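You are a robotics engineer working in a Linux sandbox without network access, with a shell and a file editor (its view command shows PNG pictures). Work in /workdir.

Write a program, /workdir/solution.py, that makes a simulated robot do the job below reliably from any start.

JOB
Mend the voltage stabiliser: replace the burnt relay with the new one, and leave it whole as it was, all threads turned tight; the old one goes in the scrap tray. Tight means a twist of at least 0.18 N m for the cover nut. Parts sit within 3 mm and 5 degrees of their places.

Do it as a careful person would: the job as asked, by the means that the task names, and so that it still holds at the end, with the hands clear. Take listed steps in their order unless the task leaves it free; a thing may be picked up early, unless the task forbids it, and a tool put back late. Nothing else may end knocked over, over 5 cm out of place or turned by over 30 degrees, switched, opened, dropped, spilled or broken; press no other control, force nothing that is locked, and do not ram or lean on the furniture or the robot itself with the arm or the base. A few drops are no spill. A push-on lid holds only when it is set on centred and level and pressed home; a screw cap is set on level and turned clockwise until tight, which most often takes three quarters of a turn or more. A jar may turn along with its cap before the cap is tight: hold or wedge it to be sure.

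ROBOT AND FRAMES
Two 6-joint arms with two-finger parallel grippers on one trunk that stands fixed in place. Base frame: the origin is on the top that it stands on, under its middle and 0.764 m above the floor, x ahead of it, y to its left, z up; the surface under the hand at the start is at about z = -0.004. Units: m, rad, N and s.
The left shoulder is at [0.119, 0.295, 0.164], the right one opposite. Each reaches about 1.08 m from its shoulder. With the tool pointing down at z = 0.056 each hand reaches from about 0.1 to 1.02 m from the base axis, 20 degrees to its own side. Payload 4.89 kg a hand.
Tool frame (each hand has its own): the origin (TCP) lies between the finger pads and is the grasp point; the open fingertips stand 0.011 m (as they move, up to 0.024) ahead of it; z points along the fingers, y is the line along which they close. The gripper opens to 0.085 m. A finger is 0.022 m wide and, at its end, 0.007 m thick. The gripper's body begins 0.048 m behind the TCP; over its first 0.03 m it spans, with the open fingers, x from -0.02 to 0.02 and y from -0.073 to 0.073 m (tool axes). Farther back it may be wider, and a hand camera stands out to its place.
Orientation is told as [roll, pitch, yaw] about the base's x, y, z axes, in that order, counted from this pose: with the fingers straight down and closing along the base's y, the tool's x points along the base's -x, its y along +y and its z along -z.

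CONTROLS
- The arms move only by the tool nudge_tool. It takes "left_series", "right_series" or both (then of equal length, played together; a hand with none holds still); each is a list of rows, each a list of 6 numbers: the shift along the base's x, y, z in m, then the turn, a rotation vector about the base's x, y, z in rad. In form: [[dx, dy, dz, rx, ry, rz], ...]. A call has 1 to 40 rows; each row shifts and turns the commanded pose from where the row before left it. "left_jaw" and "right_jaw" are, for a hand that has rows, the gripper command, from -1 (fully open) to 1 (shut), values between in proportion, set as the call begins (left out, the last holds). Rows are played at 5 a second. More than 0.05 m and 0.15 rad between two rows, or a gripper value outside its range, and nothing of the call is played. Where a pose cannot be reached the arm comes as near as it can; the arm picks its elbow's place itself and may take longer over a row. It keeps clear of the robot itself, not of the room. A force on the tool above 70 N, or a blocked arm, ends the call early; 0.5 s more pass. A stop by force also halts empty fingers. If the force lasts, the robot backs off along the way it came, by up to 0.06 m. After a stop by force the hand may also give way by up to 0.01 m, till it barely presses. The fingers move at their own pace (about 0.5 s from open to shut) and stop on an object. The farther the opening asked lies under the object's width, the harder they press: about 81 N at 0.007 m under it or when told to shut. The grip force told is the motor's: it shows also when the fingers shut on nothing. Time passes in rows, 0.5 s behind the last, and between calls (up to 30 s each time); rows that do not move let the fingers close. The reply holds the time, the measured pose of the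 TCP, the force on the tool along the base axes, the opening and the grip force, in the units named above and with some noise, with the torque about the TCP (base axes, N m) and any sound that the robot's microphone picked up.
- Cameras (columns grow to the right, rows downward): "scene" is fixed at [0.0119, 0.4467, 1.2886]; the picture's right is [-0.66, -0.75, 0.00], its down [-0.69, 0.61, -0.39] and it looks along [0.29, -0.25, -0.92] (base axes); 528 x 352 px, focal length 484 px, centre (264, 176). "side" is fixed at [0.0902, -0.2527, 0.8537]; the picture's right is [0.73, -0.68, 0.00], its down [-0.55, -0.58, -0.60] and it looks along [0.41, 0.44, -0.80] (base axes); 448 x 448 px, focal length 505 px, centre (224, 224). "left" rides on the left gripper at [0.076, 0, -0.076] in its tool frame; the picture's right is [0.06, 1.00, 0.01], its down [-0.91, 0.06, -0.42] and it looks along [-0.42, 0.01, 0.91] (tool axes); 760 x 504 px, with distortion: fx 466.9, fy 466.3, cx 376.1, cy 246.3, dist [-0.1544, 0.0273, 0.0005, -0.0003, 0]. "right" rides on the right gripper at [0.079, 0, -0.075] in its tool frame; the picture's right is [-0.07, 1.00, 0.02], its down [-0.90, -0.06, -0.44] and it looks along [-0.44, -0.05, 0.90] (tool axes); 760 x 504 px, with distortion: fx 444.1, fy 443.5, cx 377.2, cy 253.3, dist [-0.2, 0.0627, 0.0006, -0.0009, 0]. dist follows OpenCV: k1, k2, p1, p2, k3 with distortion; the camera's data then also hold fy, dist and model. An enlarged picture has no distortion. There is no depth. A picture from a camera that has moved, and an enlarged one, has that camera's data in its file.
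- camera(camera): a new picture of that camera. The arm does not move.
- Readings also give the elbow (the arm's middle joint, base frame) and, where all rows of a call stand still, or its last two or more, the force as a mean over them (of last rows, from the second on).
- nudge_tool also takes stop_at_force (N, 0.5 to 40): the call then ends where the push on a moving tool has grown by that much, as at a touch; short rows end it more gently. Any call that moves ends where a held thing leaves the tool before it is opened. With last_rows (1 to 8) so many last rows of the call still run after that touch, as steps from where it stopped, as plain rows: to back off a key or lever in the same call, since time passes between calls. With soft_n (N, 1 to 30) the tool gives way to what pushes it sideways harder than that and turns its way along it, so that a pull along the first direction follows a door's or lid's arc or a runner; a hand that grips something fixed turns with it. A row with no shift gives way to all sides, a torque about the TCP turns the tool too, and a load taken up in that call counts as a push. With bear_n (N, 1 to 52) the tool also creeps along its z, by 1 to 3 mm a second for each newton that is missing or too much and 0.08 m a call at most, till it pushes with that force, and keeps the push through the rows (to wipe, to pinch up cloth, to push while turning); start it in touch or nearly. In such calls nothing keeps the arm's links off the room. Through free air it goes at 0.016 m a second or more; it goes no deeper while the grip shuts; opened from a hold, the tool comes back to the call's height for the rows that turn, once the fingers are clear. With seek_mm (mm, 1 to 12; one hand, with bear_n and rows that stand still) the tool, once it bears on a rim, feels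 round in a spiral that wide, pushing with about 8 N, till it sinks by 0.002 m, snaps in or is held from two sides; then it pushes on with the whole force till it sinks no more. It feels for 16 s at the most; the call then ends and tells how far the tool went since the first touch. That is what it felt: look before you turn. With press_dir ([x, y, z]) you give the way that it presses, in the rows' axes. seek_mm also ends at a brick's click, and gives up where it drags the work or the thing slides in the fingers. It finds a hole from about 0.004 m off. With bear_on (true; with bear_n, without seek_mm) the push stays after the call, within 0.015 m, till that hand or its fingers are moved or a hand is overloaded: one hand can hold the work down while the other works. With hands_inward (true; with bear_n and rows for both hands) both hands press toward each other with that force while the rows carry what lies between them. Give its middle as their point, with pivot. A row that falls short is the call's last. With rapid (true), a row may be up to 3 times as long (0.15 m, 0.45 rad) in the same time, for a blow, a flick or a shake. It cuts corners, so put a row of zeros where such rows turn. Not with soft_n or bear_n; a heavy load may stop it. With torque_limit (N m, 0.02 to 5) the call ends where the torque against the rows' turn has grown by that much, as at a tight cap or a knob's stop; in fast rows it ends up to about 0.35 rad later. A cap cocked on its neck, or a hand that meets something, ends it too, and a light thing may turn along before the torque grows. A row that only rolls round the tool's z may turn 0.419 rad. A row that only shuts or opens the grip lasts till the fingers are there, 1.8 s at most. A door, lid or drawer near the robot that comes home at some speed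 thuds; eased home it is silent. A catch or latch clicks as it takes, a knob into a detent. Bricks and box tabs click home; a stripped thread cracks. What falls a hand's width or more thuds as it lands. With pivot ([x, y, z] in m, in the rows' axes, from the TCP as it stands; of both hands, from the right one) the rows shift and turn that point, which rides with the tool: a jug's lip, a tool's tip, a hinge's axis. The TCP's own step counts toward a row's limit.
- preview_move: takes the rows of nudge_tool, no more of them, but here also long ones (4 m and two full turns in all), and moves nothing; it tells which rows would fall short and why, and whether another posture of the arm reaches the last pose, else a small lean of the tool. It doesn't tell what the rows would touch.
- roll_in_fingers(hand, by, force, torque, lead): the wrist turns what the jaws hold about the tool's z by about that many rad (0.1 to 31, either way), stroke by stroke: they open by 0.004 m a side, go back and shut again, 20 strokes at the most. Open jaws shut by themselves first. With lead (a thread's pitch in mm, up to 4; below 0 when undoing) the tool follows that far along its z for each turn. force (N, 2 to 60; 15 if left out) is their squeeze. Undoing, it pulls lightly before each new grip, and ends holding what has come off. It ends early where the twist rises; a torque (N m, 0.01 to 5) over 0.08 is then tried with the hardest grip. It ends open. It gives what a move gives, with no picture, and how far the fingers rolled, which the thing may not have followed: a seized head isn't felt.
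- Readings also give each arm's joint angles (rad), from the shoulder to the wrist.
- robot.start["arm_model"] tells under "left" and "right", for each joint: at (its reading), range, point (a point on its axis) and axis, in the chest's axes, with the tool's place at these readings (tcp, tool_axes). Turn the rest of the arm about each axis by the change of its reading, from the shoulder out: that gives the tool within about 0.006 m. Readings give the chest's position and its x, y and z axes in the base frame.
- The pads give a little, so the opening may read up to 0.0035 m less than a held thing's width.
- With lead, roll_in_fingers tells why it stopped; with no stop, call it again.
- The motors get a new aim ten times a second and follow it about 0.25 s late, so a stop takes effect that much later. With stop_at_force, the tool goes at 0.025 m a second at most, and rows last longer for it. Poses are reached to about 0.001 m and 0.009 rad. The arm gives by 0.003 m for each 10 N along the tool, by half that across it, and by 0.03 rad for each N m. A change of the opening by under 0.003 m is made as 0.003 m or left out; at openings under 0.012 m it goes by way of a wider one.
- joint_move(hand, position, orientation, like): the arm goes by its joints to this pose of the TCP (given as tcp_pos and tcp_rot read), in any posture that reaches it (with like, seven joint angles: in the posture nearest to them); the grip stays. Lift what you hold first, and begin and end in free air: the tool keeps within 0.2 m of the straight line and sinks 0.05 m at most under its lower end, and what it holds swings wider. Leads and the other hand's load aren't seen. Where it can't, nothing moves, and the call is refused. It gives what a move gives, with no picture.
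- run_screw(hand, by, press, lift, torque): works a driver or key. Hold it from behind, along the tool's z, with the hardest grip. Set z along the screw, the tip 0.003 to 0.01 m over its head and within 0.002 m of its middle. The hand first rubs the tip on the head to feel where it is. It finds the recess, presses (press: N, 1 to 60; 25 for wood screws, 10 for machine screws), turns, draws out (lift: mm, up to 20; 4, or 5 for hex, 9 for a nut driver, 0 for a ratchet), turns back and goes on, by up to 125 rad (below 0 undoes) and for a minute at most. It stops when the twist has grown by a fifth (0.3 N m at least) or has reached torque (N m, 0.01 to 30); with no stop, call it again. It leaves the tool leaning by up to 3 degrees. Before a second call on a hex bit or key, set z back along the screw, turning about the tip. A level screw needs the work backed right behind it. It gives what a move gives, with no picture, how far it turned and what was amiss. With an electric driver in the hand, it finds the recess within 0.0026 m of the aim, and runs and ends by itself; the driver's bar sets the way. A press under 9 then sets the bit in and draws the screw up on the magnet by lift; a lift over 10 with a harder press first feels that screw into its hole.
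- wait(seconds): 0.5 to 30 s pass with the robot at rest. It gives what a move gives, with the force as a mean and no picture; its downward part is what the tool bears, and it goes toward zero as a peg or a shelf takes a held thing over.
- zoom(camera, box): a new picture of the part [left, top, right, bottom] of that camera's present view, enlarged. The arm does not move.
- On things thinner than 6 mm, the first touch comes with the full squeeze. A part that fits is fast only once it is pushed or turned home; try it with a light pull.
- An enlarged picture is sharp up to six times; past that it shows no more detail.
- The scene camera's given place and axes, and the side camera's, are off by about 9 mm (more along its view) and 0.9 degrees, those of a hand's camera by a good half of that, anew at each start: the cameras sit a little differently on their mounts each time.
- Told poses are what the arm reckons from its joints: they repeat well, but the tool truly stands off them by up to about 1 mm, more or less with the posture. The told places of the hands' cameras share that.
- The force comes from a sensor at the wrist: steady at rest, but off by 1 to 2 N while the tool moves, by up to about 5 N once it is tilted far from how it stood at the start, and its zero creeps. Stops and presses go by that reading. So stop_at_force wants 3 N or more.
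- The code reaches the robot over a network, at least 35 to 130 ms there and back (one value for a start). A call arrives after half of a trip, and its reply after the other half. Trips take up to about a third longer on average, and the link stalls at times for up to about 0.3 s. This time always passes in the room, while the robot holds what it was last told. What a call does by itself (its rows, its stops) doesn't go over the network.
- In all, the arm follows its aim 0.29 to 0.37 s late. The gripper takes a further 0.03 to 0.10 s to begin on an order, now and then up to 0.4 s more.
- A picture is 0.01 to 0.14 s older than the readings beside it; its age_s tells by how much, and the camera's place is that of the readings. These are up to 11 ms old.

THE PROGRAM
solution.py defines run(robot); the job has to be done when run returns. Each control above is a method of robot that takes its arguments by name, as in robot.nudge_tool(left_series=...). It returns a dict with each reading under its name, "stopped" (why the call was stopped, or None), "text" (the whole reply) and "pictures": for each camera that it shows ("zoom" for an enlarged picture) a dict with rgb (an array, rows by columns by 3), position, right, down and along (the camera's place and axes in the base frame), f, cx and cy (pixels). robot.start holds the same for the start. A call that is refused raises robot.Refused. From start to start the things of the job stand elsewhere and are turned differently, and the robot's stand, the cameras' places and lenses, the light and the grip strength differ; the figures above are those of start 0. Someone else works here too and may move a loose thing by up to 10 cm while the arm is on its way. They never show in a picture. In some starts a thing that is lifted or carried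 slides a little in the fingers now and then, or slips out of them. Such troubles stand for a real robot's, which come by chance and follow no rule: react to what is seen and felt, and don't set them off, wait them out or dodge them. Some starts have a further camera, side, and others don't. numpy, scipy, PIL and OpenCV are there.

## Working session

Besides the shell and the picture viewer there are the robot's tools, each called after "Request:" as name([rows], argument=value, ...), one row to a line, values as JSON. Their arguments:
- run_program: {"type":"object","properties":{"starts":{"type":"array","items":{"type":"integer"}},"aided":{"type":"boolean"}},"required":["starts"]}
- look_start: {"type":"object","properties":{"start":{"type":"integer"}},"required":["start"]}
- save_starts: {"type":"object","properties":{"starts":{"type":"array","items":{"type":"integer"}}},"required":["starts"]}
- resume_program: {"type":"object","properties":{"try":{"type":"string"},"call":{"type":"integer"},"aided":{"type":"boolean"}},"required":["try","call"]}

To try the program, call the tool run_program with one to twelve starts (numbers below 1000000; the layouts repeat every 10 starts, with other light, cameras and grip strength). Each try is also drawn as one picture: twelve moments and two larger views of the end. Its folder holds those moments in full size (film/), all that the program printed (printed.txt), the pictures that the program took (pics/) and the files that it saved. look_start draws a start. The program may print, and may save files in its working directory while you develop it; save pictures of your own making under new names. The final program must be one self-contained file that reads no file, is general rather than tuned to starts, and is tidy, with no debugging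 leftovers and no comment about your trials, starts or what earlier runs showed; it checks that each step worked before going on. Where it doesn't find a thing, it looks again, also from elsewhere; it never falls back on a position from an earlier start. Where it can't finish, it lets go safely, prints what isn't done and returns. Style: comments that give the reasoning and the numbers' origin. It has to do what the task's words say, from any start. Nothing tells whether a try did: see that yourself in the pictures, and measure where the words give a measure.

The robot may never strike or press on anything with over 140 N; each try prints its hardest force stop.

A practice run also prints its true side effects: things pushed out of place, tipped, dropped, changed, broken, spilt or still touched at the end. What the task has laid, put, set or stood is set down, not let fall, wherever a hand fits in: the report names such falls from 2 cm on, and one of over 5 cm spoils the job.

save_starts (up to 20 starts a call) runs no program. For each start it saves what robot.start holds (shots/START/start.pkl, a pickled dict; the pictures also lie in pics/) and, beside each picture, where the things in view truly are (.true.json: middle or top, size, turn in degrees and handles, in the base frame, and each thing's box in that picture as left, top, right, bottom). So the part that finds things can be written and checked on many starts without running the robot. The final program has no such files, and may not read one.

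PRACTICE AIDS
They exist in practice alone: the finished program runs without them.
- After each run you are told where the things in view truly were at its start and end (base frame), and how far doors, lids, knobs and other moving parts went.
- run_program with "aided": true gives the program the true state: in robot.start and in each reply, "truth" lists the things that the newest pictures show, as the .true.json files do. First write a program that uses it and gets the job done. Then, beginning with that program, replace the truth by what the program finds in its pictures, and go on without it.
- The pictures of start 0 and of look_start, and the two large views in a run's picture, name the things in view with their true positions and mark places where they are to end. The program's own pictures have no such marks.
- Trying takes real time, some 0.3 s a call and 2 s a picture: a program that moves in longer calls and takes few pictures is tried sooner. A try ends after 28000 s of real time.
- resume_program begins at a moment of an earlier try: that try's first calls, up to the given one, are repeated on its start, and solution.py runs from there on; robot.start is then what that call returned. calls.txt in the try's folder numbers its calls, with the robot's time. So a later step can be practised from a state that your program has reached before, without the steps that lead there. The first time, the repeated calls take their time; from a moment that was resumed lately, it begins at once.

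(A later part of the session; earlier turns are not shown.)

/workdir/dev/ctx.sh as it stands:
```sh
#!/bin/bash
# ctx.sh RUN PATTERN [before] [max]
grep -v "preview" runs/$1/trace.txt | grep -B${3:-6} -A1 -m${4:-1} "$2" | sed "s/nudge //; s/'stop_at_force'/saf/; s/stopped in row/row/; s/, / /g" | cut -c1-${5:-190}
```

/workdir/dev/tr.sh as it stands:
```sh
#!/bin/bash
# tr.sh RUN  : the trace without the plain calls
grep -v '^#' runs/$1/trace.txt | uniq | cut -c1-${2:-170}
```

```bash
cd /workdir && cat dev/p1_motion.py dev/p2_view.py
```

```text
import contextlib
import functools
import itertools

import cv2
import numpy as np
from scipy import ndimage
from scipy.optimize import least_squares
from scipy.spatial import ConvexHull
from scipy.spatial.distance import cdist
from scipy.spatial.transform import Rotation

X, Y, Z = np.eye(3)
COMPASS = np.array([(np.cos(angle), np.sin(angle), 0) for angle in np.arange(8) * np.pi / 4])
OPEN = 0.085


class Trouble(Exception):
    """A step did not work; it may work when it is begun afresh."""


class NotSeen(Trouble):
    """The camera didn't show what was looked for."""


class NoRoom(Trouble):
    """No clear way was found, so nothing has moved."""


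# ---------------------------------------------------------------- geometry
# A pose is a 4 x 4 matrix, in the base frame unless its name says otherwise.

def rot(vector):
    return Rotation.from_rotvec(vector).as_matrix()


def turn_between(a, b):
    """The rotation vector, in base axes, that turns pose a into pose b."""
    return Rotation.from_matrix(b[:3, :3] @ a[:3, :3].T).as_rotvec()


def pose(place=(0, 0, 0), axes=np.eye(3)):
    result = np.eye(4)
    result[:3, :3], result[:3, 3] = axes, place
    return result


def inv(frame):
    return pose(-frame[:3, :3].T @ frame[:3, 3], frame[:3, :3].T)


def apply(frame, points):
    return np.asarray(points, float) @ frame[:3, :3].T + frame[:3, 3]


def shifted(frame, shift):
    return pose(frame[:3, 3] + shift, frame[:3, :3])


def at_height(frame, z):
    return shifted(frame, (z - frame[2, 3]) * Z)


def level(x, y, z, yaw):
    return pose((x, y, z), rot(yaw * Z))


def heading(vector):
    return np.arctan2(vector[1], vector[0])


def tilt(frame):
    return np.arccos(np.clip(frame[2, 2], -1, 1))


def unit(vectors):
    return vectors / (np.linalg.norm(vectors, axis=-1, keepdims=True) + 1e-12)


def hand_pose(place, yaw, lean=0.0):
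    """Fingers down, camera looking toward yaw; lean > 0 tips the hand to the camera's side."""
    return pose(place, rot(yaw * Z) @ rot(-lean * Y) @ np.diag([-1.0, 1.0, -1.0]))


def tip_length(width):
    """How far the fingertips stand ahead of the TCP: their links swing on an arc."""
    return np.interp(width, [0.025, 0.033, 0.045, 0.06, 0.085], [0.024, 0.0235, 0.0218, 0.0189, 0.011])


# -------------------------------------------------------------------- arms

class Arm:
    """One arm: moves it through poses and keeps track of the pose last commanded.

    Rows shift the commanded pose, which the joints miss by up to 1 mm. Steering from single
    readings would add that miss a second time, so the command is tracked and only drawn toward
    the running mean of the readings.
    """

    def __init__(self, robot, side, readings):
        self.robot, self.side, self.readings = robot, side, readings
        model = robot.start["arm_model"][side]
        joints = np.array(model["point"]) + robot.start["chest position"]
        tcp = np.array(model["tcp"]) + robot.start["chest position"]
        across = np.array(model["axis"][1])
        self.base = joints[0]
        self.offsets = (joints[[1, 4, 5]] - self.base) @ across
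        self.links = [np.linalg.norm(np.cross(joints[b] - joints[a], across)) for a, b in ((1, 3), (3, 4))]
        self.last_link = abs((tcp - joints[5]) @ model["axis"][5])
        self.hand_length = abs((tcp - joints[5]) @ model["axis"][6])
        self.aim, self.samples = self.pose, 1
        self.load = self.grip = None  # the thing that it carries, and that thing's pose in tool axes
        self.push = 0.0  # the force reading at which it holds something down

    def read(self, name):
        return np.array(self.readings[f"{self.side}_{name}"])

    @property
    def pose(self):
        axes = Rotation.from_euler("xyz", self.read("tcp_rot")).as_matrix()
        return pose(self.read("tcp_pos"), axes @ np.diag([-1.0, 1.0, -1.0]))

    @property
    def width(self):
        return float(self.read("gripper_width"))

    @property
    def gripping(self):
        """The motor's force also shows on shut, empty fingers."""
        return self.read("finger_force") > 8 and self.width > 0.002

    @property
    def holding(self):
        """Whether it grips a part that can be carried: all are over 8 mm wide, but the bare stud is 5."""
        return self.gripping and self.width > 0.008

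    def wrist(self, place, pointing):
        """Middle of the wrist, normal of the arm's plane and direction of the last link."""
        middle = place - self.hand_length * pointing
        reach = (middle - self.base)[:2]
        bearing = heading(reach) - np.arcsin(np.clip(self.offsets[2] / np.linalg.norm(reach), -1, 1))
        across = rot(bearing * Z) @ Y
        return middle, across, unit(np.cross(pointing, across))

    def roll(self, frame):
        """The last joint's angle about the tool's z; its stops are at +-3.05 rad."""
        link = self.wrist(frame[:3, 3], frame[:3, 2])[2]
        return np.arctan2(link @ frame[:3, 1], -link @ frame[:3, 0])

    def span(self, frame):
        """From the shoulder to the end of the forearm, within the arm's plane."""
        middle, across, link = self.wrist(frame[:3, 3], frame[:3, 2])
        return middle - self.last_link * link - self.offsets[2] * across - self.base

    def can_take(self, frame):
        """Whether the joints allow this pose. The elbow stops at a span of 0.155 m; pressing takes 0.01 m more."""
        middle = self.wrist(frame[:3, 3], frame[:3, 2])[0]
        return (np.linalg.norm((middle - self.base)[:2]) > abs(self.offsets[2]) + 0.03 and abs(self.roll(frame)) < 2.92
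                and 0.165 < np.linalg.norm(self.span(frame)) < sum(self.links) - 0.02)

    def rolled(self, place, pointing, roll):
        link = self.wrist(place, pointing)[2]
        return pose(place, np.column_stack([-link, np.cross(link, pointing), pointing]) @ rot(roll * Z))

    def between(self, start, end, step=0.04, turn=0.13):
        """Poses on the straight way. The last joint turns evenly, so it never meets its stop."""
        rolls = self.roll(start), self.roll(end)

        def poses(count):
            mixes = [(start * (1 - t) + end * t, rolls[0] * (1 - t) + rolls[1] * t)
                     for t in np.linspace(0, 1, count + 1)]
            return [self.rolled(mix[:3, 3], unit(mix[:3, 2]), roll) for mix, roll in mixes]

        fastest = 6 * max(np.linalg.norm(turn_between(a, b)) for a, b in itertools.pairwise(poses(6)))
        length = np.linalg.norm(end[:3, 3] - start[:3, 3])
        return poses(max(1, int(np.ceil(max(length / step, fastest / turn) - 1e-6))))[1:]

    def resync(self):
        self.aim, self.samples = self.pose, 1

    def rows(self, poses):
        return [np.r_[b[:3, 3] - a[:3, 3], turn_between(a, b)].round(6).tolist()
                for a, b in itertools.pairwise([self.aim] + poses)]

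    def play(self, poses, width=None, **options):
        """One call of nudge_tool through the given poses. Tells why it stopped early, if it did."""
        options[f"{self.side}_series"] = self.rows(poses)
        if width is not None:
            options[f"{self.side}_jaw"] = float(np.clip(1 - 2 * width / OPEN, -1, 1))
        try:
            self.readings.update(self.robot.nudge_tool(**options))
        except self.robot.Refused as refusal:
            raise Trouble(f"a move was refused: {refusal}") from refusal
        stopped = self.readings["stopped"]
        miss = self.pose[:3, 3] - poses[-1][:3, 3]
        free = np.linalg.norm(self.read("force")) < 3
        if stopped or "bear_n" in options or (free and np.linalg.norm(miss) > 0.004):
            self.resync()
        elif free:
            self.samples = min(self.samples + 1, 5)
            twist = turn_between(poses[-1], self.pose) / self.samples
            self.aim = pose(poses[-1][:3, 3] + miss / self.samples, rot(twist) @ poses[-1][:3, :3])
        else:
            self.aim = poses[-1]
        if self.load:
            self.load.frame = self.pose @ self.grip
            if not self.holding:
                raise Trouble(f"the {self.load.name} slipped out of the fingers")
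        return stopped

    def way(self, targets, step, turn=0.13):
        return [frame for start, end in itertools.pairwise([self.aim, *targets])
                for frame in self.between(start, end, step, turn)]

    def go(self, *targets, step=0.035):
        """Moves without a guard. Still rows at the end steady the picture and the force."""
        poses = self.way(targets, step)
        while poses:
            rows = poses[:38]
            stopped = self.play(rows + rows[-1:] * 2)
            # Fingers that cease to press on something are reported as having lost it; any other stop is trouble.
            if stopped and "left the tool" not in stopped:
                raise Trouble(stopped)
            poses = poses[np.argmin([np.linalg.norm(row - self.aim) for row in rows]) if stopped else len(rows):]

    def feel(self, target, force=4, step=0.002):
        """Moves gently toward the target, until it touches something; tells whether it did."""
        poses = self.way([target], step)
        return any(self.play(poses[first:first + 40], stop_at_force=force) for first in range(0, len(poses), 40))

    def lower(self, goal, early=0.005, late=0.008):
        """Sinks to a touch that is due within these distances of the goal; tells how far above the goal it came."""
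        if not self.feel(shifted(goal, early * Z), force=6, step=0.005) and not self.feel(shifted(goal, -late * Z)):
            raise Trouble("there was nothing where a touch was due")
        return self.pose[2, 3] - goal[2, 3]

    def press(self, goal, force):
        """Leans straight down on what lies at the goal, and stays so."""
        self.go(self.aim)
        self.push = self.read("force")[2] + force
        if abs(self.lower(goal)) > 0.005:
            raise Trouble("the hand that was to press came down on something else")
        self.keep_pressing()

    def keep_pressing(self):
        """Builds the push up; any stop of either hand lets it off again. The arm is the spring:
        it gives 0.15 mm a newton in any direction and as much again along the tool."""
        give = 0.00015 * (Z + self.aim[2, 2] * self.aim[:3, 2])
        for attempt in range(9):
            missing = self.push - self.read("force")[2]
            if missing < 4:
                return
            if attempt == 0:
                self.resync()
            self.go(shifted(self.aim, -min(missing, 20) * give), step=0.002)
        raise Trouble("the push didn't build up")

    def seek(self):
        """Lets what bears on a rim feel round for its opening."""
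        if not self.play([self.aim] * 3, bear_n=8, seek_mm=4):
            self.aim = shifted(self.pose, -0.0024 * Z)  # without a stop, the command stays 8 N deep
            self.go(self.pose)

    def set_width(self, width):
        """Three still rows cover the gripper's delay of up to 0.5 s."""
        if abs(width - self.width) > 0.002:
            self.play([self.aim] * 3, width)

    def reaches(self, targets):
        rows = self.rows(self.way(targets, 0.15, 0.5))
        try:
            return "every row is in reach" in self.robot.preview_move(**{f"{self.side}_series": rows})["text"]
        except self.robot.Refused:
            return False


# ---------------------------------------------------------------- pictures

class View:
    """A picture without lens distortion, with the place that it was taken from."""

    def __init__(self, picture, correction, fingers=()):
        self.told = pose(picture["position"], Rotation.from_matrix(
            np.column_stack([picture["right"], picture["down"], picture["along"]])).as_matrix())
        self.correction = correction  # shared by all views of a camera; calibration fills it in
        rgb = np.ascontiguousarray(picture["rgb"], np.uint8)
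        self.f, self.centre = float(picture["f"]), np.array([picture["cx"], picture["cy"]], float)
        self.valid = np.ones(rgb.shape[:2], np.uint8)
        if "dist" in picture:
            lens = np.array([[self.f, 0, self.centre[0]], [0, picture["fy"], self.centre[1]], [0, 0, 1]])
            self.centre += (50, 20)  # undoing a barrel distortion widens the picture
            ideal = np.array([[self.f, 0, self.centre[0]], [0, self.f, self.centre[1]], [0, 0, 1]])
            maps = cv2.initUndistortRectifyMap(lens, np.array(picture["dist"], float), None, ideal,
                                               (rgb.shape[1] + 100, rgb.shape[0] + 40), cv2.CV_32FC1)
            rgb = cv2.remap(rgb, *maps, cv2.INTER_CUBIC, borderMode=cv2.BORDER_REPLICATE)
            self.valid = cv2.remap(self.valid, *maps, cv2.INTER_NEAREST)
        self.rgb, self.layers = rgb, {}
        for corners in fingers:
            outline = cv2.convexHull(self.project(corners).astype(np.int32))
            cv2.fillConvexPoly(self.valid, outline, 0)
        self.valid = cv2.erode(self.valid, np.ones((7, 7), np.uint8), borderValue=0)

    @property
    def frame(self):
        return self.told @ self.correction

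    @property
    def place(self):
        return self.frame[:3, 3]

    def project(self, points):
        local = apply(inv(self.frame), points)
        return self.centre + self.f * local[..., :2] / np.maximum(local[..., 2:], 0.01)

    def rays(self, pixels):
        flat = (pixels - self.centre) / self.f
        return unit(np.column_stack([flat, np.ones(len(flat))]) @ self.frame[:3, :3].T)

    def on_level(self, pixels, z):
        rays = self.rays(pixels)
        return self.place + rays * (z - self.place[2]) / rays[:, 2:]

    def blurred(self, halvings):
        """The picture at 1 / 2 ** halvings of its size. The offset keeps the grain in black parts from counting."""
        if halvings not in self.layers:
            self.layers[halvings] = (cv2.pyrDown(self.blurred(halvings - 1)) if halvings else
                                     cv2.GaussianBlur(self.rgb.astype(np.float32) + 12, (0, 0), 0.6))
        return self.layers[halvings]

    def features(self):
        """SIFT points. Dividing by the local brightness brings out the table's speckle in shadows too."""
        grey = self.rgb.mean(axis=2, dtype=np.float32) + 10
        even = np.clip(128 + 250 * np.log(grey / cv2.GaussianBlur(grey, (0, 0), 12)), 0, 255)
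        points, codes = cv2.SIFT_create(2500, contrastThreshold=0.02).detectAndCompute(even.astype(np.uint8), self.valid)
        return np.array([point.pt for point in points]).reshape(-1, 2) - 0.25, codes


def matches(first, second):
    """Pixels in two views that show the same spots."""
    (pixels_a, codes_a), (pixels_b, codes_b) = first.features, second.features
    pairs = [(best.queryIdx, best.trainIdx) for best, rival in cv2.BFMatcher().knnMatch(codes_a, codes_b, k=2)
             if best.distance < 0.75 * rival.distance]
    a, b = np.array(pairs, int).reshape(-1, 2).T
    return pixels_a[a], pixels_b[b]


def triangulate(first, pixels_a, second, pixels_b):
    """Where pairs of rays come nearest to each other, and how near."""
    a, b, base = first.rays(pixels_a), second.rays(pixels_b), second.place - first.place
    cos = np.sum(a * b, axis=1)
    near_a = first.place + a * ((a @ base - cos * (b @ base)) / (1 - cos ** 2 + 1e-9))[:, None]
    near_b = second.place + b * ((cos * (a @ base) - b @ base) / (1 - cos ** 2 + 1e-9))[:, None]
    return (near_a + near_b) / 2, np.linalg.norm(near_a - near_b, axis=1)


def calibrate(views, table, shift_too=True):
    """Corrects the camera's place on the hand till all views agree on the table's speckles; returns its height."""
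    found = []
    for first, second in itertools.combinations(views, 2):
        a, b = matches(first, second)
        near = np.linalg.norm(first.on_level(a, table) - second.on_level(b, table), axis=1) < 0.04
        found.append((first, a[near], second, b[near]))
    if sum(len(a) >= 10 for _, a, _, _ in found) < 5:
        raise Trouble("too few pictures of the table matched each other")
    correction = views[0].correction

    def misses(guess):
        correction[:] = pose(guess[:3] * shift_too, rot(guess[3:6]))
        return np.concatenate([(first.on_level(a, guess[6]) - second.on_level(b, guess[6]))[:, :2].ravel()
                               for first, a, second, b in found])

    guess = np.r_[np.zeros(6), table]
    for width in (0.004, 0.001, 0.0004):
        guess = least_squares(misses, guess, loss="cauchy", f_scale=width, x_scale=0.01).x
    print("   calibration", (guess * 1000).round(1), np.mean(np.abs(misses(guess)) < 0.0006).round(2), [len(f[1]) for f in found])  # DEV
    if np.mean(np.abs(misses(guess)) < 0.0006) < 0.4:
        correction[:] = np.eye(4)
        raise Trouble("the pictures of the table disagreed")
    return guess[6]
```

```bash
cd /workdir && dev/ctx.sh 027_start13 "passed its limit" 10 1 230; echo; dev/tr.sh 027_start30 | tail -60
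```

```text
   refit chassis 0.77 507 @[352 193  40] tilt 0 ERR [ 0.2 -0.1 -0.8] yaw 0.2 truetilt 0
   refit new relay 0.70 95 @[347 148  43] tilt 0 ERR [ 0.2  0.2 -0.6] yaw 0.7 truetilt 1
#640 t1192 r [0.3533 0.2435 0.1948] [0.0 -0.1 -0.48] F [-0.7 0.0 0.3] T [0.05 -0.08 0.01] w 0.0851 0.0   
#641 t1194 r [0.3533 0.2435 0.1947] [0.0 -0.1 -0.48] F [-0.6 0.1 0.4] T [0.04 -0.06 0.01] w 0.0 38.4 {'right_jaw': 1.0}  
#642 t1198 r [0.3469 0.148 0.1193] [0.003 -0.004 0.894] F [-1.1 0.2 0.4] T [0.01 -0.12 0.01] w 0.0 37.6   
#643 t1199 r [0.3469 0.148 0.1193] [0.004 -0.003 0.892] F [-0.9 0.0 0.5] T [0.06 -0.1 0.01] w 0.0 38.4   
#644 t1201 r [0.3471 0.1481 0.094] [-0.004 0.004 0.892] F [-0.9 0.1 0.9] T [0.04 -0.11 0.01] w 0.0 38.4 {saf: 6}  
#645 t1203 r [0.347 0.1483 0.0896] [-0.004 0.004 0.892] F [-1.0 0.0 1.5] T [0.06 -0.12 0.0] w 0.0 38.7 {saf: 4} row 5 (right hand): TOUCH 
#646 t1205 r [0.3471 0.1484 0.0895] [-0.002 0.004 0.892] F [-3.0 -2.8 14.5] T [-0.04 0.02 0.0] w 0.0 42.6   
#647 t1206 r [0.3469 0.149 0.0892] [-0.004 0.007 0.892] F [-5.5 -4.8 26.9] T [-0.26 0.12 0.0] w 0.0 42.9   
#648 t1208 r [0.347 0.1489 0.0851] [-0.004 0.007 0.892] F [-0.7 0.8 1.4] T [0.06 -0.14 0.0] w 0.0 42.5  heard: snap | stops so far: 1 the hardest at 70 N | row 4 (right hand): the force on the tool passed its limit at 70 N (the re
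Beginning afresh: row 4 (right hand): the force on the tool passed its limit at 70 N (the readings are from after the stop); the commanded pose is now the measured one.

   searched new relay 0.66 220 @[315 -81  10] tilt 91 ERR [0.7 0.3 1. ] yaw 1.0 truetilt 90
   refit new relay 0.65 158 @[314 -81   9] tilt 90 ERR [ 0.4  0.2 -0.2] yaw 0.8 truetilt 90
   glance new relay 0.68 43 @[315 -82   9] tilt 90 ERR [ 1.2 -0.7 -0.2] yaw 0.5 truetilt 90
Beginning afresh: the new relay slipped out of the fingers.
      at stand_new_relay_up:1396 > stand_aside:1347 > put_aside:1340 > put_on_table:1251 > set_down:1226 > _no_astride:1750 > approach:953 > travel:929 > go:220 > _droppi
   refit new relay 0.15 -44 @[ 299 -101   31] tilt 0 ERR [ -4.7 -15.6  22.3] yaw 89.1 truetilt 90
   searched new relay 0.69 169 @[304 -85   9] tilt 91 ERR [0.4 0.1 0.4] yaw -0.6 truetilt 90
   refit new relay 0.70 174 @[304 -85   9] tilt 90 ERR [ 0.2  0.2 -0.2] yaw -0.5 truetilt 90
   glance new relay 0.90 67 @[304 -85   9] tilt 90 ERR [ 0.4  0.2 -0.2] yaw -0.3 truetilt 90
   refit new relay 0.58 80 @[ 280 -140   17] tilt 0 ERR [0.4 0.1 0.3] yaw -0.7 truetilt 0
== done: stand the new relay up 244.7
   refit cover 0.83 232 @[412 147  51] tilt 0 ERR [ 0.5 -0.2 -1. ] yaw -0.3 truetilt 0
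   refit nut 0.80 111 @[451 133  84] tilt 0 ERR [-0.5 -0.4 -0.1] yaw -1.1 truetilt 0
   glance nut 0.79 36 @[450 133  84] tilt 0 ERR [-0.5 -0.3 -0.1] yaw -5.8 truetilt 0
   refit nut 0.81 114 @[499  20   4] tilt 0 ERR [-0.1  0.  -0.2] yaw 63.9 truetilt 0
FORCED nut on its side
   glance nut 0.65 27 @[499  21   4] tilt 0 ERR [-0.5  0.7 -0.2] yaw 64.7 truetilt 0
   refit nut 0.80 111 @[501  21   4] tilt 0 ERR [ 0.1 -0.3 -0.2] yaw 64.9 truetilt 0
== done: take the nut off 452.4
   refit cover 0.84 251 @[414 145  51] tilt 0 ERR [ 0.6  0.5 -0.8] yaw 0.3 truetilt 0
   glance cover 0.87 63 @[413 145  51] tilt 0 ERR [ 0.1  0.3 -0.8] yaw 0.4 truetilt 0
   refit cover 0.83 264 @[ 425 -222   45] tilt 0 ERR [-0.1  0.1 -0.3] yaw 0.5 truetilt 0
== done: take the cover off 512.4
   tray 0.79 @[364 347  10] tilt 0 ERR [-0.1  1.6  0.5] yaw 0.0 truetilt 0
   refit chassis 0.83 512 @[413 146  41] tilt 0 ERR [-0.3  0.2 -1. ] yaw 0.4 truetilt 0
FORCED corner hold
FORCED drop of the old relay at row 8 of 12
Beginning afresh: the burnt relay slipped out of the fingers.
      at scrap_old_relay:1604 > set_down:1226 > _no_astride:1750 > approach:953 > travel:929 > go:220 > _dropping:1743 > play:208
   tray 0.78 @[364 347  10] tilt 0 ERR [-0.2  1.   0.5] yaw -0.1 truetilt 0
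   refit burnt relay 0.15 -40 @[367 318  95] tilt 0 ERR [-21.1 -61.1  82. ] yaw -32.7 truetilt 90
   in tray 0.54 114
== done: put the burnt relay in the scrap tray 620.0
   refit chassis 0.84 577 @[413 148  41] tilt 0 ERR [-0.4 -0.4 -0.8] yaw 0.4 truetilt 0
   refit new relay 0.58 82 @[ 280 -140   17] tilt 0 ERR [0.3 0.2 0.3] yaw -0.5 truetilt 0
   glance new relay 0.68 41 @[ 281 -140   17] tilt 0 ERR [0.5 0.2 0.3] yaw -0.5 truetilt 0
   grip new relay 0.69 29 moved -0.2 was @[384 111  84] tilt 0 ERR [ 0.2 -0.1  0.3] yaw 0.3 truetilt 1
   refit chassis 0.84 525 @[404 141  41] tilt 0 ERR [ 0.4 -0.5 -0.7] yaw -0.3 truetilt 0
   refit new relay 0.81 106 @[374 107  44] tilt 0 ERR [ 0.2 -0.1 -0.5] yaw -2.0 truetilt 0
   refit chassis 0.83 521 @[404 142  41] tilt 0 ERR [ 0.4 -0.4 -0.7] yaw -0.3 truetilt 0
   refit new relay 0.87 107 @[374 107  39] tilt 0 ERR [ 0.  -0.  -1.1] yaw 0.6 truetilt 0
== done: plug the new relay in 761.7
   refit chassis 0.84 521 @[404 141  41] tilt 0 ERR [ 0.3 -0.5 -0.7] yaw -0.3 truetilt 0
   refit cover 0.83 263 @[ 425 -222   45] tilt 0 ERR [-0.1  0.2 -0.3] yaw 0.5 truetilt 0
   glance cover 0.86 62 @[ 425 -222   45] tilt 0 ERR [-0.2 -0.3 -0.3] yaw 0.5 truetilt 0
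   grip cover 0.72 29 moved -0.4 was @[404 142 171] tilt 0 ERR [0.1 0.6 0.1] yaw -0.3 truetilt 0
   refit cover 0.79 233 @[404 141  51] tilt 0 ERR [ 0.2 -0.2 -0.7] yaw -0.3 truetilt 0
== done: put the cover on 841.7
   refit cover 0.83 255 @[404 141  51] tilt 0 ERR [ 0.1 -0.2 -0.7] yaw -0.3 truetilt 0
   refit nut 0.84 119 @[501  21   4] tilt 0 ERR [ 0.1 -0.3 -0.2] yaw 63.4 truetilt 0
   glance nut 0.71 30 @[501  21   4] tilt 0 ERR [ 0.3 -0.1 -0.2] yaw 67.6 truetilt 0
   grip nut 0.99 32 moved 0.3 was @[441 126 126] tilt 0 ERR [ 0.3 -0.4 -0.2] yaw 82.9 truetilt 0
   twists 0.03 [0. 0.] gap 0.0
   twists 0.02 [0.04 0.31] gap 0.0
   twists 0.02 [0.23 0.39 0.54] gap 0.0
   refit cover 0.82 229 @[404 139  51] tilt 0 ERR [ 0.4  0.2 -0.9] yaw 0.3 truetilt 0
   refit nut 0.81 114 @[441 124  84] tilt 0 ERR [-0.   0.1  0. ] yaw -89.2 truetilt 0
== done: screw the nut tight 1034.5
The stabiliser is mended.
cpu 80.750682937
```

```bash
cd /workdir && cat dev/p3_model.py dev/p4_fit.py
```

```text
# ------------------------------------------------------------------ shapes

# How a part stands out from what lies round it: weights for the relative steps in red, green, blue.
DARK, WARM, BRASS, PLAIN = (-0.8, -0.8, -0.8), (2.0, 0.0, -2.0), (1.2, 0.6, 0.0), (0.0, 0.0, 0.0)
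UNRED = (-2.5, 2.0, 0.0)  # in the dark red tray, a black thing is hardly darker, but it is less red


def box(xs, ys, zs, radius=0.0):
    """The corners of a box; rounded edges become chamfers that touch the rounding."""
    corners = np.array(list(itertools.product(xs, ys, zs)), float)
    inward = 0.586 * radius * np.sign(corners.mean(axis=0) - corners)
    return np.concatenate([corners + inward * (1 - axis) for axis in np.eye(3)])


def disc(x, y, radius, zs, sides=12):
    angles = np.linspace(0, 2 * np.pi, sides, endpoint=False)
    reach = radius / np.cos(np.pi / sides)
    return np.array([(x + reach * np.cos(a), y + reach * np.sin(a), z) for a in angles for z in zs])


class Shape:
    """Convex parts, given as (corners in mm, colour). The first part catches the eye, and is gripped."""

    def __init__(self, spacing, *parts, rests=((0, 0, 0),), lookalikes=(), closings=(), depth=0.0):
        faces, edges = [], []
        for corners, colour in parts:
            hull = ConvexHull(corners / 1000)
            faces.append(np.unique(hull.equations.round(7), axis=0))
            normals = hull.equations[:, :3]
            size = np.ptp(corners, axis=0).max()
            edges += [(size, *hull.points[np.delete(hull.simplices[i], k)], normals[i], normals[j], colour)
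                      for (i, k), j in np.ndenumerate(hull.neighbors) if i < j and normals[i] @ normals[j] < 0.999]

        def along_edges(millimetres):
            """Rows of place, the two faces' normals and colour. Finer parts are left out."""
            return np.array([(a + (b - a) * (n + 0.5) / count, *rest) for size, a, b, *rest in edges if size > millimetres
                             for count in [int(np.linalg.norm(b - a) * 1000 / millimetres + 0.7)] for n in range(count)])

        self.samples, self.few_samples = along_edges(spacing), along_edges(4 * spacing)
        self.faces = np.concatenate(faces)
        self.first_faces = np.cumsum([0] + [len(part) for part in faces[:-1]])
        self.corners = np.unique(np.concatenate([corners for corners, _ in parts]), axis=0) / 1000
        self.skeleton = np.concatenate([self.corners, self.few_samples[:, 0]])
        self.first_part, self.colour = parts[0][0] / 1000, parts[0][1]
        self.mark, sizes = self.first_part.mean(axis=0), np.ptp(self.first_part, axis=0)
        self.mark_length, self.mark_width = sizes[0], np.median(sizes)
        self.radius = np.linalg.norm(self.corners - self.mark, axis=1).max()
        self.rests = rot(np.array(rests) * np.pi / 2)  # the faces that it can lie on, as quarter turns
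        self.lookalikes = lookalikes  # turns about the first part that change its outline but little
        self.closings = np.radians(closings)  # lines along which the fingers may close, as turns of y about z
        self.depth = depth / 1000  # how far the fingertips reach past the first part's middle

    def heights(self, points):
        return points @ self.faces[:, :3].T + self.faces[:, 3]

    def distance(self, points):
        """Never more than the true distance to the nearest part; negative inside."""
        return np.maximum.reduceat(self.heights(points), self.first_faces, axis=1).min(axis=1)

    def hides(self, points, eye):
        """Clips each line of sight against each part, shrunk a little so that it spares its own edges."""
        start, end = self.heights(points) + 0.0002, self.heights(eye) + 0.0002
        crossing = start / (start - end + 1e-12)
        enter = np.where(start > 0, np.where(start > end, crossing, 2), 0)
        leave = np.where((start <= 0) & (end > 0), crossing, 1)
        return (np.maximum.reduceat(enter, self.first_faces, axis=1)
                < np.minimum.reduceat(leave, self.first_faces, axis=1)).any(axis=1)


# The parts, in mm, as triangulated from enlarged pictures; all of them scale with the box.
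# Box axes: x toward the relay, y toward the stud, z up from the table (the cover's: from its rim).
SEAT, STUD_TIP, COVER_SEAT = np.array([[43.5, -14.5, 21.7], [0, 40.3, 91.5], [0, 0, 6.4]]) / 1000  # on the chassis
NUT_SEAT = np.array([0, 40.3, 73.7]) / 1000  # on the cover
PLATE_TOP = 0.0196
CHASSIS = Shape(
    4,
    (box((-57.9, -26.9), (-32.2, 20.2), (29.3, 56.5), 5), WARM),  # coil
    (box((-69.1, -15.7), (-17.2, 5.2), (19.6, 65.6)), PLAIN),  # core
    (box((-88.7, 88.7), (-66.7, 66.7), (5.4, 5.9)), PLAIN),  # rim
    (box((-82.1, 82.1), (-59.9, 59.9), (6.4, 17.6)), PLAIN),  # step that the cover fits round
    (box((-80.6, 80.6), (-58.4, 58.4), (19.5, 19.6)), PLAIN),  # plate
    (box((11.5, 75.4), (-48.5, 50.2), (19.6, 20.5)), PLAIN),  # circuit board
    (box((27, 60), (-33.8, 4.8), (20.7, 32.7)), PLAIN),  # socket
    (box((32.5, 54.5), (-28.4, -0.6), (32.7, 32.75)), PLAIN),  # its mouth
    (disc(0, 40.3, 2.8, (19.6, 91.2)), PLAIN),  # stud
    (disc(60.5, 37.3, 6.4, (20.7, 37.5)), PLAIN),  # capacitors
    (disc(38.4, 38.5, 4.4, (20.7, 32)), PLAIN),
    lookalikes=[rot(np.pi * Z)])
COVER_PARTS = (
    (box((-38.1, 38.1), (-12.4, 0.5), (86, 98.1), 2), DARK),  # handle, and its two posts
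    (box((-38.1, -27.6), (-12.4, 0.4), (73.7, 86)), DARK),
    (box((27.6, 38.1), (-12.4, 0.4), (73.7, 86)), DARK),
    (box((-85.5, 85.5), (-63.5, 63.5), (0, 73.7)), PLAIN))
COVER = Shape(4, *COVER_PARTS, (disc(0, 40.3, 4.2, (73.7, 73.75)), DARK),
              lookalikes=[rot(np.pi * Z)], closings=(0, 180), depth=13)
COVER_WITH_NUT = Shape(4, (disc(0, 40.3, 12.5, (77.9, 90.2), 16), DARK), *COVER_PARTS)
NUT = Shape(
    2.5,
    (disc(0, 0, 12.5, (4.2, 16.4), 24), DARK),  # knurl
    (disc(0, 0, 6.7, (0, 4.2), 16), PLAIN),  # collar
    (disc(0, 0, 3.1, (16.4, 16.45)), PLAIN),  # the hole's two ends
    (disc(0, 0, 3.1, (-0.05, 0)), PLAIN),
    rests=[(0, 0, 0), (0, 1, 0), (2, 0, 0)], lookalikes=[*rot(np.pi / 2 * COMPASS), rot(np.pi * X)],
    closings=range(0, 360, 30), depth=7.3)
NEW_RELAY, OLD_RELAY, SCRAPPED_RELAY = (
    Shape(2.5, (box((-13.3, 13.3), (-16.3, 16.3), (11.5, 43.4), 1.5), body),
          (box((-10.2, 10.2), (-13.2, 13.2), (0, 11.5)), plug),
          *[(box(xs, (y - 2.05, y + 2.05), (2.6, 9.8)), BRASS) for xs in ((-10.8, -10.7), (10.7, 10.8)) for y in (-7.7, 0, 7.7)],
          rests=[(0, 0, 0), (0, 1, 0), (1, 0, 0), (2, 0, 0)], lookalikes=Rotation.create_group("O").as_matrix(),
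          closings=(0, 90, 180, 270), depth=9.5)
    for body, plug in ((WARM, DARK), (DARK, DARK), (UNRED, UNRED)))
TRAY_OUTLINE = Shape(4, (box((-65, 65), (-55, 55), (0, 30), 3), WARM))


def solid(spacing, *parts):
    """A shape that is only kept clear of."""
    return Shape(spacing, *[(part, PLAIN) for part in parts])


# Trays differ by 10 mm either way and are nearly square, so the walls are drawn square and thick.
# The floor is drawn below the table, so that it is no obstacle to what is set on it.
TRAY_FLOOR = 0.004
TRAY = solid(4, box((-46, 46), (-46, 46), (-11, -10)),
             *[box((46, 72), (-72, 72), (0, 33)) @ rot(n * np.pi / 2 * Z) for n in range(4)])


class Thing:
    """A shape somewhere in the room."""

    def __init__(self, name, shape, frame=None, scale=1.0):
        self.name, self.shape, self.frame, self.scale = name, shape, frame, scale
        self.share = self.evidence = 0.0  # how well pictures bear this pose out; see fit

    def at(self, frame, scale=None):
        return Thing(self.name, self.shape, frame, scale or self.scale)

    def world(self, points):
        return apply(self.frame, np.asarray(points) * self.scale)

    def local(self, points):
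        return apply(inv(self.frame), points) / self.scale

    @property
    def mark(self):
        return self.world(self.shape.mark)

    @property
    def corners(self):
        return self.world(self.shape.corners)

    def distance(self, points):
        return self.shape.distance(self.local(points)) * self.scale

    def gap(self, other):
        """The room between two things, or less; exact enough only where they are near each other."""
        apart = np.linalg.norm(self.mark - other.mark) - self.shape.radius - other.shape.radius
        if apart > 0.06:
            return apart
        return min(a.distance(b.world(b.shape.skeleton)).min() for a, b in ((self, other), (other, self)))


# ----------------------------------------------- fitting shapes to pictures

RANDOM = np.random.default_rng(0)


def lookup(image, pixels):
    pixels = pixels.astype(np.float32)
    return cv2.remap(image, pixels[..., 0], pixels[..., 1], cv2.INTER_LINEAR, borderMode=cv2.BORDER_REPLICATE)


def drawn_edges(view, samples, frames, scale):
    """For each of many poses: the samples' pixels, outward directions, colours, and which of them show."""
    seen_from = (inv(view.frame) @ frames).astype(np.float32)
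    axes, origins = seen_from[:, :3, :3].transpose(0, 2, 1), seen_from[:, None, :3, 3]
    places, first, second, colours = samples.astype(np.float32).transpose(1, 0, 2)
    points = places * np.float32(scale) @ axes + origins
    eyes = -(origins @ seen_from[:, :3, :3])[:, 0] / np.float32(scale)
    first_faces, second_faces = [eyes @ normal.T > np.sum(normal * places, axis=1) for normal in (first, second)]
    outline = first_faces != second_faces
    crease = first_faces & second_faces & (np.sum(first * second, axis=1) < 0.5)
    outward = unit(np.cross(points, np.cross(first, second) @ axes)[..., :2])
    pixels = view.centre + view.f * points[..., :2] / np.maximum(points[..., 2:], 0.01)
    shows = (outline | crease) & (lookup(view.valid, pixels) > 0)
    return pixels, np.where(first_faces[..., None], outward, -outward), colours * outline[..., None], shows


def edge_strength(steps, colours):
    """Near 1 for a clear edge. Where the part's colour is known the step must go the right way."""
    return np.where(colours.any(axis=-1), np.sum(steps * colours, axis=-1), 2.5 * np.linalg.norm(steps, axis=-1))


def edges_found(view, thing, others, reach):
    """Looks across each visible edge, by reach metres both ways, for where it lies in the picture."""
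    pixels, outward, colours, shows = (a[0] for a in drawn_edges(view, thing.shape.samples, thing.frame[None], thing.scale))
    points = thing.world(thing.shape.samples[:, 0])
    for other in [thing, *others]:
        shows[shows] = ~other.shape.hides(other.local(points[shows]), other.local(view.place))
    points, pixels, outward, colours = points[shows], pixels[shows], outward[shows], colours[shows]
    if len(points) < 4:
        return None
    pixel_size = np.linalg.norm(points - view.place, axis=1).mean() / view.f
    span = max(reach / pixel_size, 2.0)
    stride = max(0.5, span / 12)
    across = np.arange(-span - 2 * stride, span + 2.01 * stride, stride)
    lines = pixels[:, None] + across[:, None] * outward[:, None]
    along = outward[:, None, ::-1] * (1, -1)
    image = view.blurred(0)
    profiles = sum(lookup(image, lines + shift * along) for shift in (-2, 0, 2)) / 3  # evens out the grain
    steps = (profiles[:, :-4] - profiles[:, 4:]) / profiles.mean(axis=1, keepdims=True)
    strength, across = edge_strength(steps, colours[:, None]), across[3:-3]
    before, middle, after = strength[:, :-2], strength[:, 1:-1], strength[:, 2:]
    merit = np.tanh(np.maximum(2 * middle, 0)) * (middle >= np.maximum(before, after))
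    best = np.arange(len(points)), np.argmax(merit * (1 - 0.6 * (across / span) ** 2), axis=1)
    bend = np.minimum(before[best] - 2 * middle[best] + after[best], -1e-6)
    offsets = across[best[1]] + stride * np.clip((before[best] - after[best]) / (2 * bend), -0.5, 0.5)
    # The edge must lie in the plane through the camera and the line that was found.
    found = pixels + offsets[:, None] * outward
    normals = unit(np.cross(view.rays(found), view.rays(found + along[:, 0])))
    misses = np.sum((points - view.place) * normals, axis=1)
    return points, normals, misses, merit[best], np.full(len(points), pixel_size), np.where(colours.any(axis=1), 1, 0.4)


# The ways in which a fit may move a thing: rows of shift, turn (base axes) and growth.
FREE, LEVEL, SLIDING, GROWING = (np.eye(7)[rows] for rows in ([0, 1, 2, 3, 4, 5], [0, 1, 2, 5], [0, 1, 5], [0, 1, 5, 6]))


def fit(thing, views, freedom, others=(), reaches=(0.004, 0.003, 0.002, 0.001, 0.001)):
    """Pulls the shape onto the pictures' edges, and notes what share of its edges is really there."""
    for reach in reaches:
        found = [edges for view in views if (edges := edges_found(view, thing, others, reach))]
        if not found:
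            return thing.at(thing.frame)
        points, normals, misses, merit, pixel_size, telling = (np.concatenate(column) for column in zip(*found))
        levers = points - thing.frame[:3, 3]
        effect = np.column_stack([normals, np.cross(levers, normals), np.sum(levers * normals, axis=1)]) @ freedom.T
        size = np.linalg.norm(levers, axis=1).mean()
        damping = np.diag(0.05 * freedom ** 2 @ np.r_[np.ones(3), np.full(4, size ** 2)])
        change = np.zeros(len(freedom))
        for width in np.linspace(0.6, 0.2, 5) * reach:
            weights = merit ** 2 / (1 + ((misses + effect @ change) / np.maximum(width, pixel_size / 2)) ** 2)
            change = -np.linalg.solve((effect.T * weights) @ effect + damping, (effect.T * weights) @ misses)
        change = change @ freedom
        thing = thing.at(pose(thing.frame[:3, 3] + change[:3], rot(change[3:6]) @ thing.frame[:3, :3]),
                         thing.scale * np.exp(np.clip(change[6], -0.05, 0.05)))
    hits = merit ** 2 * (np.abs(misses) < np.maximum(1.5 * pixel_size, 0.0007))
    thing.share, thing.evidence = np.average(hits, weights=telling), telling @ (hits - 0.3)
    return thing


def in_sight(view, points, others):
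    seen = lookup(view.valid, view.project(points)) > 0
    for other in others:
        flat = other.local(points.reshape(-1, 3))
        eye = other.local(view.place)
        passing = np.linalg.norm(np.cross(unit(flat - eye), other.shape.mark - eye), axis=1) < other.shape.radius
        seen.ravel()[passing] &= ~other.shape.hides(flat[passing], eye)
    return seen


def spots(thing, views, area, heights, others):
    """Places where all views show a blob of the colour and size of the thing's first part."""
    step = thing.shape.mark_width / 3
    xs, ys = (np.arange(low, high + step, step) for low, high in zip(*area))
    places = np.stack(np.meshgrid(xs, ys, heights, indexing="ij"), axis=-1).reshape(len(xs), -1, 3)
    total, count = 0.0, 0.7
    for view in views:
        width = thing.shape.mark_width * view.f * 0.85 / (view.place[2] - np.mean(heights)) / 2
        inner, outer = (cv2.GaussianBlur(view.blurred(1), (0, 0), share * width) for share in (0.25, 0.9))
        blobs = np.tanh(np.log(inner / outer) @ np.float32(thing.shape.colour))
        seen = in_sight(view, places, others)
        total, count = total + seen * lookup(blobs, view.project(places) / 2), count + seen
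    merit = (total / count).reshape(len(xs), len(ys), -1)
    peaks = (merit * (merit == ndimage.maximum_filter(merit, 5))).ravel()
    best = np.argsort(-peaks)[:8]
    return places.reshape(-1, 3)[best[peaks[best] >= 0.4 * peaks.max()]]


def likeness(thing, frames, views, grain, others):
    """How well each of many poses agrees with the pictures, blurred to the given grain in metres."""
    total, count = 0.0, 0.1 * len(thing.shape.few_samples)
    marks = frames[:, :3, :3] @ thing.shape.mark + frames[:, :3, 3]
    for view in views:
        seen = in_sight(view, marks[None], others)[0]
        if seen.any():
            step = max(1.0, grain * view.f / np.median(np.linalg.norm(marks[seen] - view.place, axis=1)))
            halvings = min(int(np.log2(step) + 0.3), 4)
            pixels, outward, colours, shows = drawn_edges(view, thing.shape.few_samples, frames, thing.scale)
            inner, outer = (lookup(view.blurred(halvings), (pixels + way * outward) / 2 ** halvings)
                            for way in (-step, step))
            strength = np.tanh(edge_strength(2 * (inner - outer) / (inner + outer), colours))
            weights = shows * seen[:, None] * np.where((colours == np.float32(thing.shape.colour)).all(axis=-1), 1, 0.4)
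            total, count = total + np.sum(weights * strength, axis=1), count + weights.sum(axis=1)
    return np.zeros(len(frames)) + total / count


def set_on(thing, axes, z):
    """The height of the thing's origin when, turned like this, it rests on the level z."""
    return z - thing.scale * (axes[..., 2, :] @ thing.shape.corners.T).min(axis=-1)


def shaken(frames, shape, amount, freedom):
    """Poses of the shape's first part, each moved at random by up to about that many metres."""
    moves = RANDOM.normal(0, amount, (len(frames), len(freedom))) @ freedom * RANDOM.uniform(0.1, 1.2, (len(frames), 1))
    frames = frames.copy()
    frames[:, :3, 3] += moves[:, :3]
    frames[:, :3, :3] = rot(1.5 * moves[:, 3:6] / shape.radius) @ frames[:, :3, :3]
    return frames


def rough_search(thing, views, area, table, freedom, others):
    """The likeliest poses within the area, best first, and their likeness: many tries, bettered step by step."""
    shape, resting = thing.shape, freedom is not FREE
    turns = rot(np.outer(np.linspace(0, 2 * np.pi, 24, endpoint=False), Z))
    axes = (turns[:, None] @ shape.rests).reshape(-1, 3, 3)
    heights = np.unique((set_on(thing, axes, table) + axes[:, 2] @ shape.mark * thing.scale).round(3))
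    if not resting:
        axes = np.concatenate([axes, rot(RANDOM.normal(0, 0.3, (288, 3))) @ np.resize(axes, (288, 3, 3))])
        heights = np.arange(heights[0], heights[-1] + 0.085, 0.006)  # at most, it lies on the cover or the stud
    slack = int(shape.mark_length / shape.mark_width / 2)  # a blob may lie anywhere along a long part
    frames = np.array([pose(mark + turned[:, 0] * n * shape.mark_width, turned)
                       for mark in spots(thing, views, area, heights, others)
                       for turned in axes for n in range(-slack, slack + 1)])
    to_origin = pose(-shape.mark * thing.scale)
    if resting:
        frames[:, 2, 3] = set_on(thing, frames[:, :3, :3], table) + frames[:, 2, :3] @ shape.mark * thing.scale
    coarsest = max(0.004, shape.mark_width / 8)
    merit = np.concatenate([likeness(thing, batch @ to_origin, views, coarsest, others)
                            for batch in np.array_split(frames, 1 + len(frames) // 1000)])
    for keep, fineness in ((64, 1), (48, 1), (32, 1), (24, 0.7), (16, 0.7), (12, 0.5), (12, 0.5)):
        kept = frames[np.argsort(-merit)[:keep]]
        frames = shaken(np.repeat(kept, 20, axis=0), shape, coarsest * fineness, freedom)
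        frames[::20] = kept
        merit = likeness(thing, frames @ to_origin, views, coarsest * fineness, others).reshape(-1, 20)
        frames, merit = frames[merit.argmax(axis=1) + 20 * np.arange(len(merit))], merit.max(axis=1)
    return [(thing.at(frames[i] @ to_origin), merit[i]) for i in np.argsort(-merit)]


def best_fit(guesses, views, table, freedom, others):
    """Fits can catch on wrong edges, so the best one is shaken and turned over until that gains nothing."""
    best = None
    for _ in range(6):
        fits = [fit(guess, views, freedom, others) for guess in guesses]
        for thing in fits:  # nothing sinks into the table: each millimetre past the second costs as much as 20 edges
            thing.evidence -= 14000 * max(0, table - 0.002 - thing.corners[:, 2].min())
        found = max(fits, key=lambda thing: thing.evidence)
        if best and found.evidence < best.evidence + 3:
            break
        best, to_mark = found, pose(found.shape.mark * found.scale)
        frames = list(shaken(np.array([best.frame @ to_mark] * 10), best.shape, 0.004, freedom) @ inv(to_mark))
        for turn in best.shape.lookalikes:
            frame = best.frame @ to_mark @ pose(axes=turn) @ inv(to_mark)
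            frames.append(at_height(frame, set_on(best, frame[:3, :3], max(best.corners[:, 2].min(), table))))
        guesses = [best.at(frame) for frame in frames]
    return best


def search(thing, views, area, table, freedom, others=()):
    """The pose within the area that the pictures bear out best."""
    guesses = [guess for guess, _ in rough_search(thing, views, area, table, freedom, others)]
    return best_fit(guesses, views, table, freedom, others)


def righted(thing, up):
    """The thing's pose after the least turn about its first part that makes the direction up point upward."""
    turn = Rotation.align_vectors([Z], [up])[0].as_matrix()
    return pose(thing.mark, turn) @ pose(-thing.mark) @ thing.frame


def settled(thing, views, table, others):
    """A fit that takes the thing to rest on the table, or else to be level, if the pictures agree as well."""
    free = fit(thing, views, FREE, others)
    frame = righted(free, max([*free.frame[:3, :3].T, *-free.frame[:3, :3].T], key=lambda axis: axis[2]))
    on_table = at_height(frame, set_on(thing, frame[:3, :3], table))
    for guess, freedom in ((on_table, SLIDING), (frame, LEVEL)):
        if abs(guess[2, 3] - frame[2, 3]) < 0.003:
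            found = fit(thing.at(guess), views, freedom, others)
            if found.share > 0.9 * free.share:
                return found
    return free


def find_leaflet(views, table):
    """The leaflet is a large printed sheet that leans back: the slanting plane with the most features on it."""
    points = []
    for first, second in itertools.pairwise(views):
        a, b = matches(first, second)
        places, misses = triangulate(first, a, second, b)
        points.append(places[(misses < 0.002) & (places[:, 2] > table + 0.02) & (places[:, 2] < table + 0.3)])
    points = np.concatenate(points)
    trios = points[RANDOM.integers(len(points), size=(500, 3))]
    normals = unit(np.cross(trios[:, 1] - trios[:, 0], trios[:, 2] - trios[:, 0]))
    on_plane = np.abs(points @ normals.T - np.sum(trios[:, 0] * normals, axis=1)) < 0.003
    points = points[on_plane[:, np.argmax(on_plane.sum(axis=0) * (np.abs(np.abs(normals[:, 2]) - 0.5) < 0.35))]]
    if len(points) < 60:
        raise Trouble("the leaflet wasn't found")
    middle = np.median(points, axis=0)
    normal = np.linalg.svd(points - points.mean(axis=0), full_matrices=False)[2][2]
    frame = level(*middle[:2], table, heading(-normal * normal[2]))  # x points to its back
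    x, y, z = 1000 * apply(inv(frame), points).T
    foot, top = np.polyval(np.polyfit(z, x, 1), (0, 275)) - 5
    # It is 420 mm wide and 265 mm high; its blank margins may lie on either side of the print.
    low, high = np.percentile(y, (2, 98))
    ends = min(low - 20, high - 410), max(high + 20, low + 410)
    corners = [(depth, end, height) for end in ends for depth, height in ((foot, 0), (top, 275), (top + 30, 275), (top + 30, 0))]
    return Thing("leaflet", solid(4, np.array(corners)), frame)


def find_clutter(views, area, table, known):
    """Spots of the table with something small and dark on them, such as a lead."""
    xs, ys = (np.arange(low, high, 0.004) for low, high in zip(*area))
    places = np.stack(np.meshgrid(xs, ys, [table], indexing="ij"), axis=-1)[:, :, 0]
    shade = np.max([in_sight(view, places, ()) * lookup(view.blurred(1), view.project(places) / 2).mean(axis=-1)
                    for view in views], axis=0)  # the brightest view drops the arm's moving shadow
    dark = places[shade < 0.6 * ndimage.grey_closing(shade, 7)]
    return dark[np.min([thing.distance(dark) for thing in known], axis=0) > 0.03]
```

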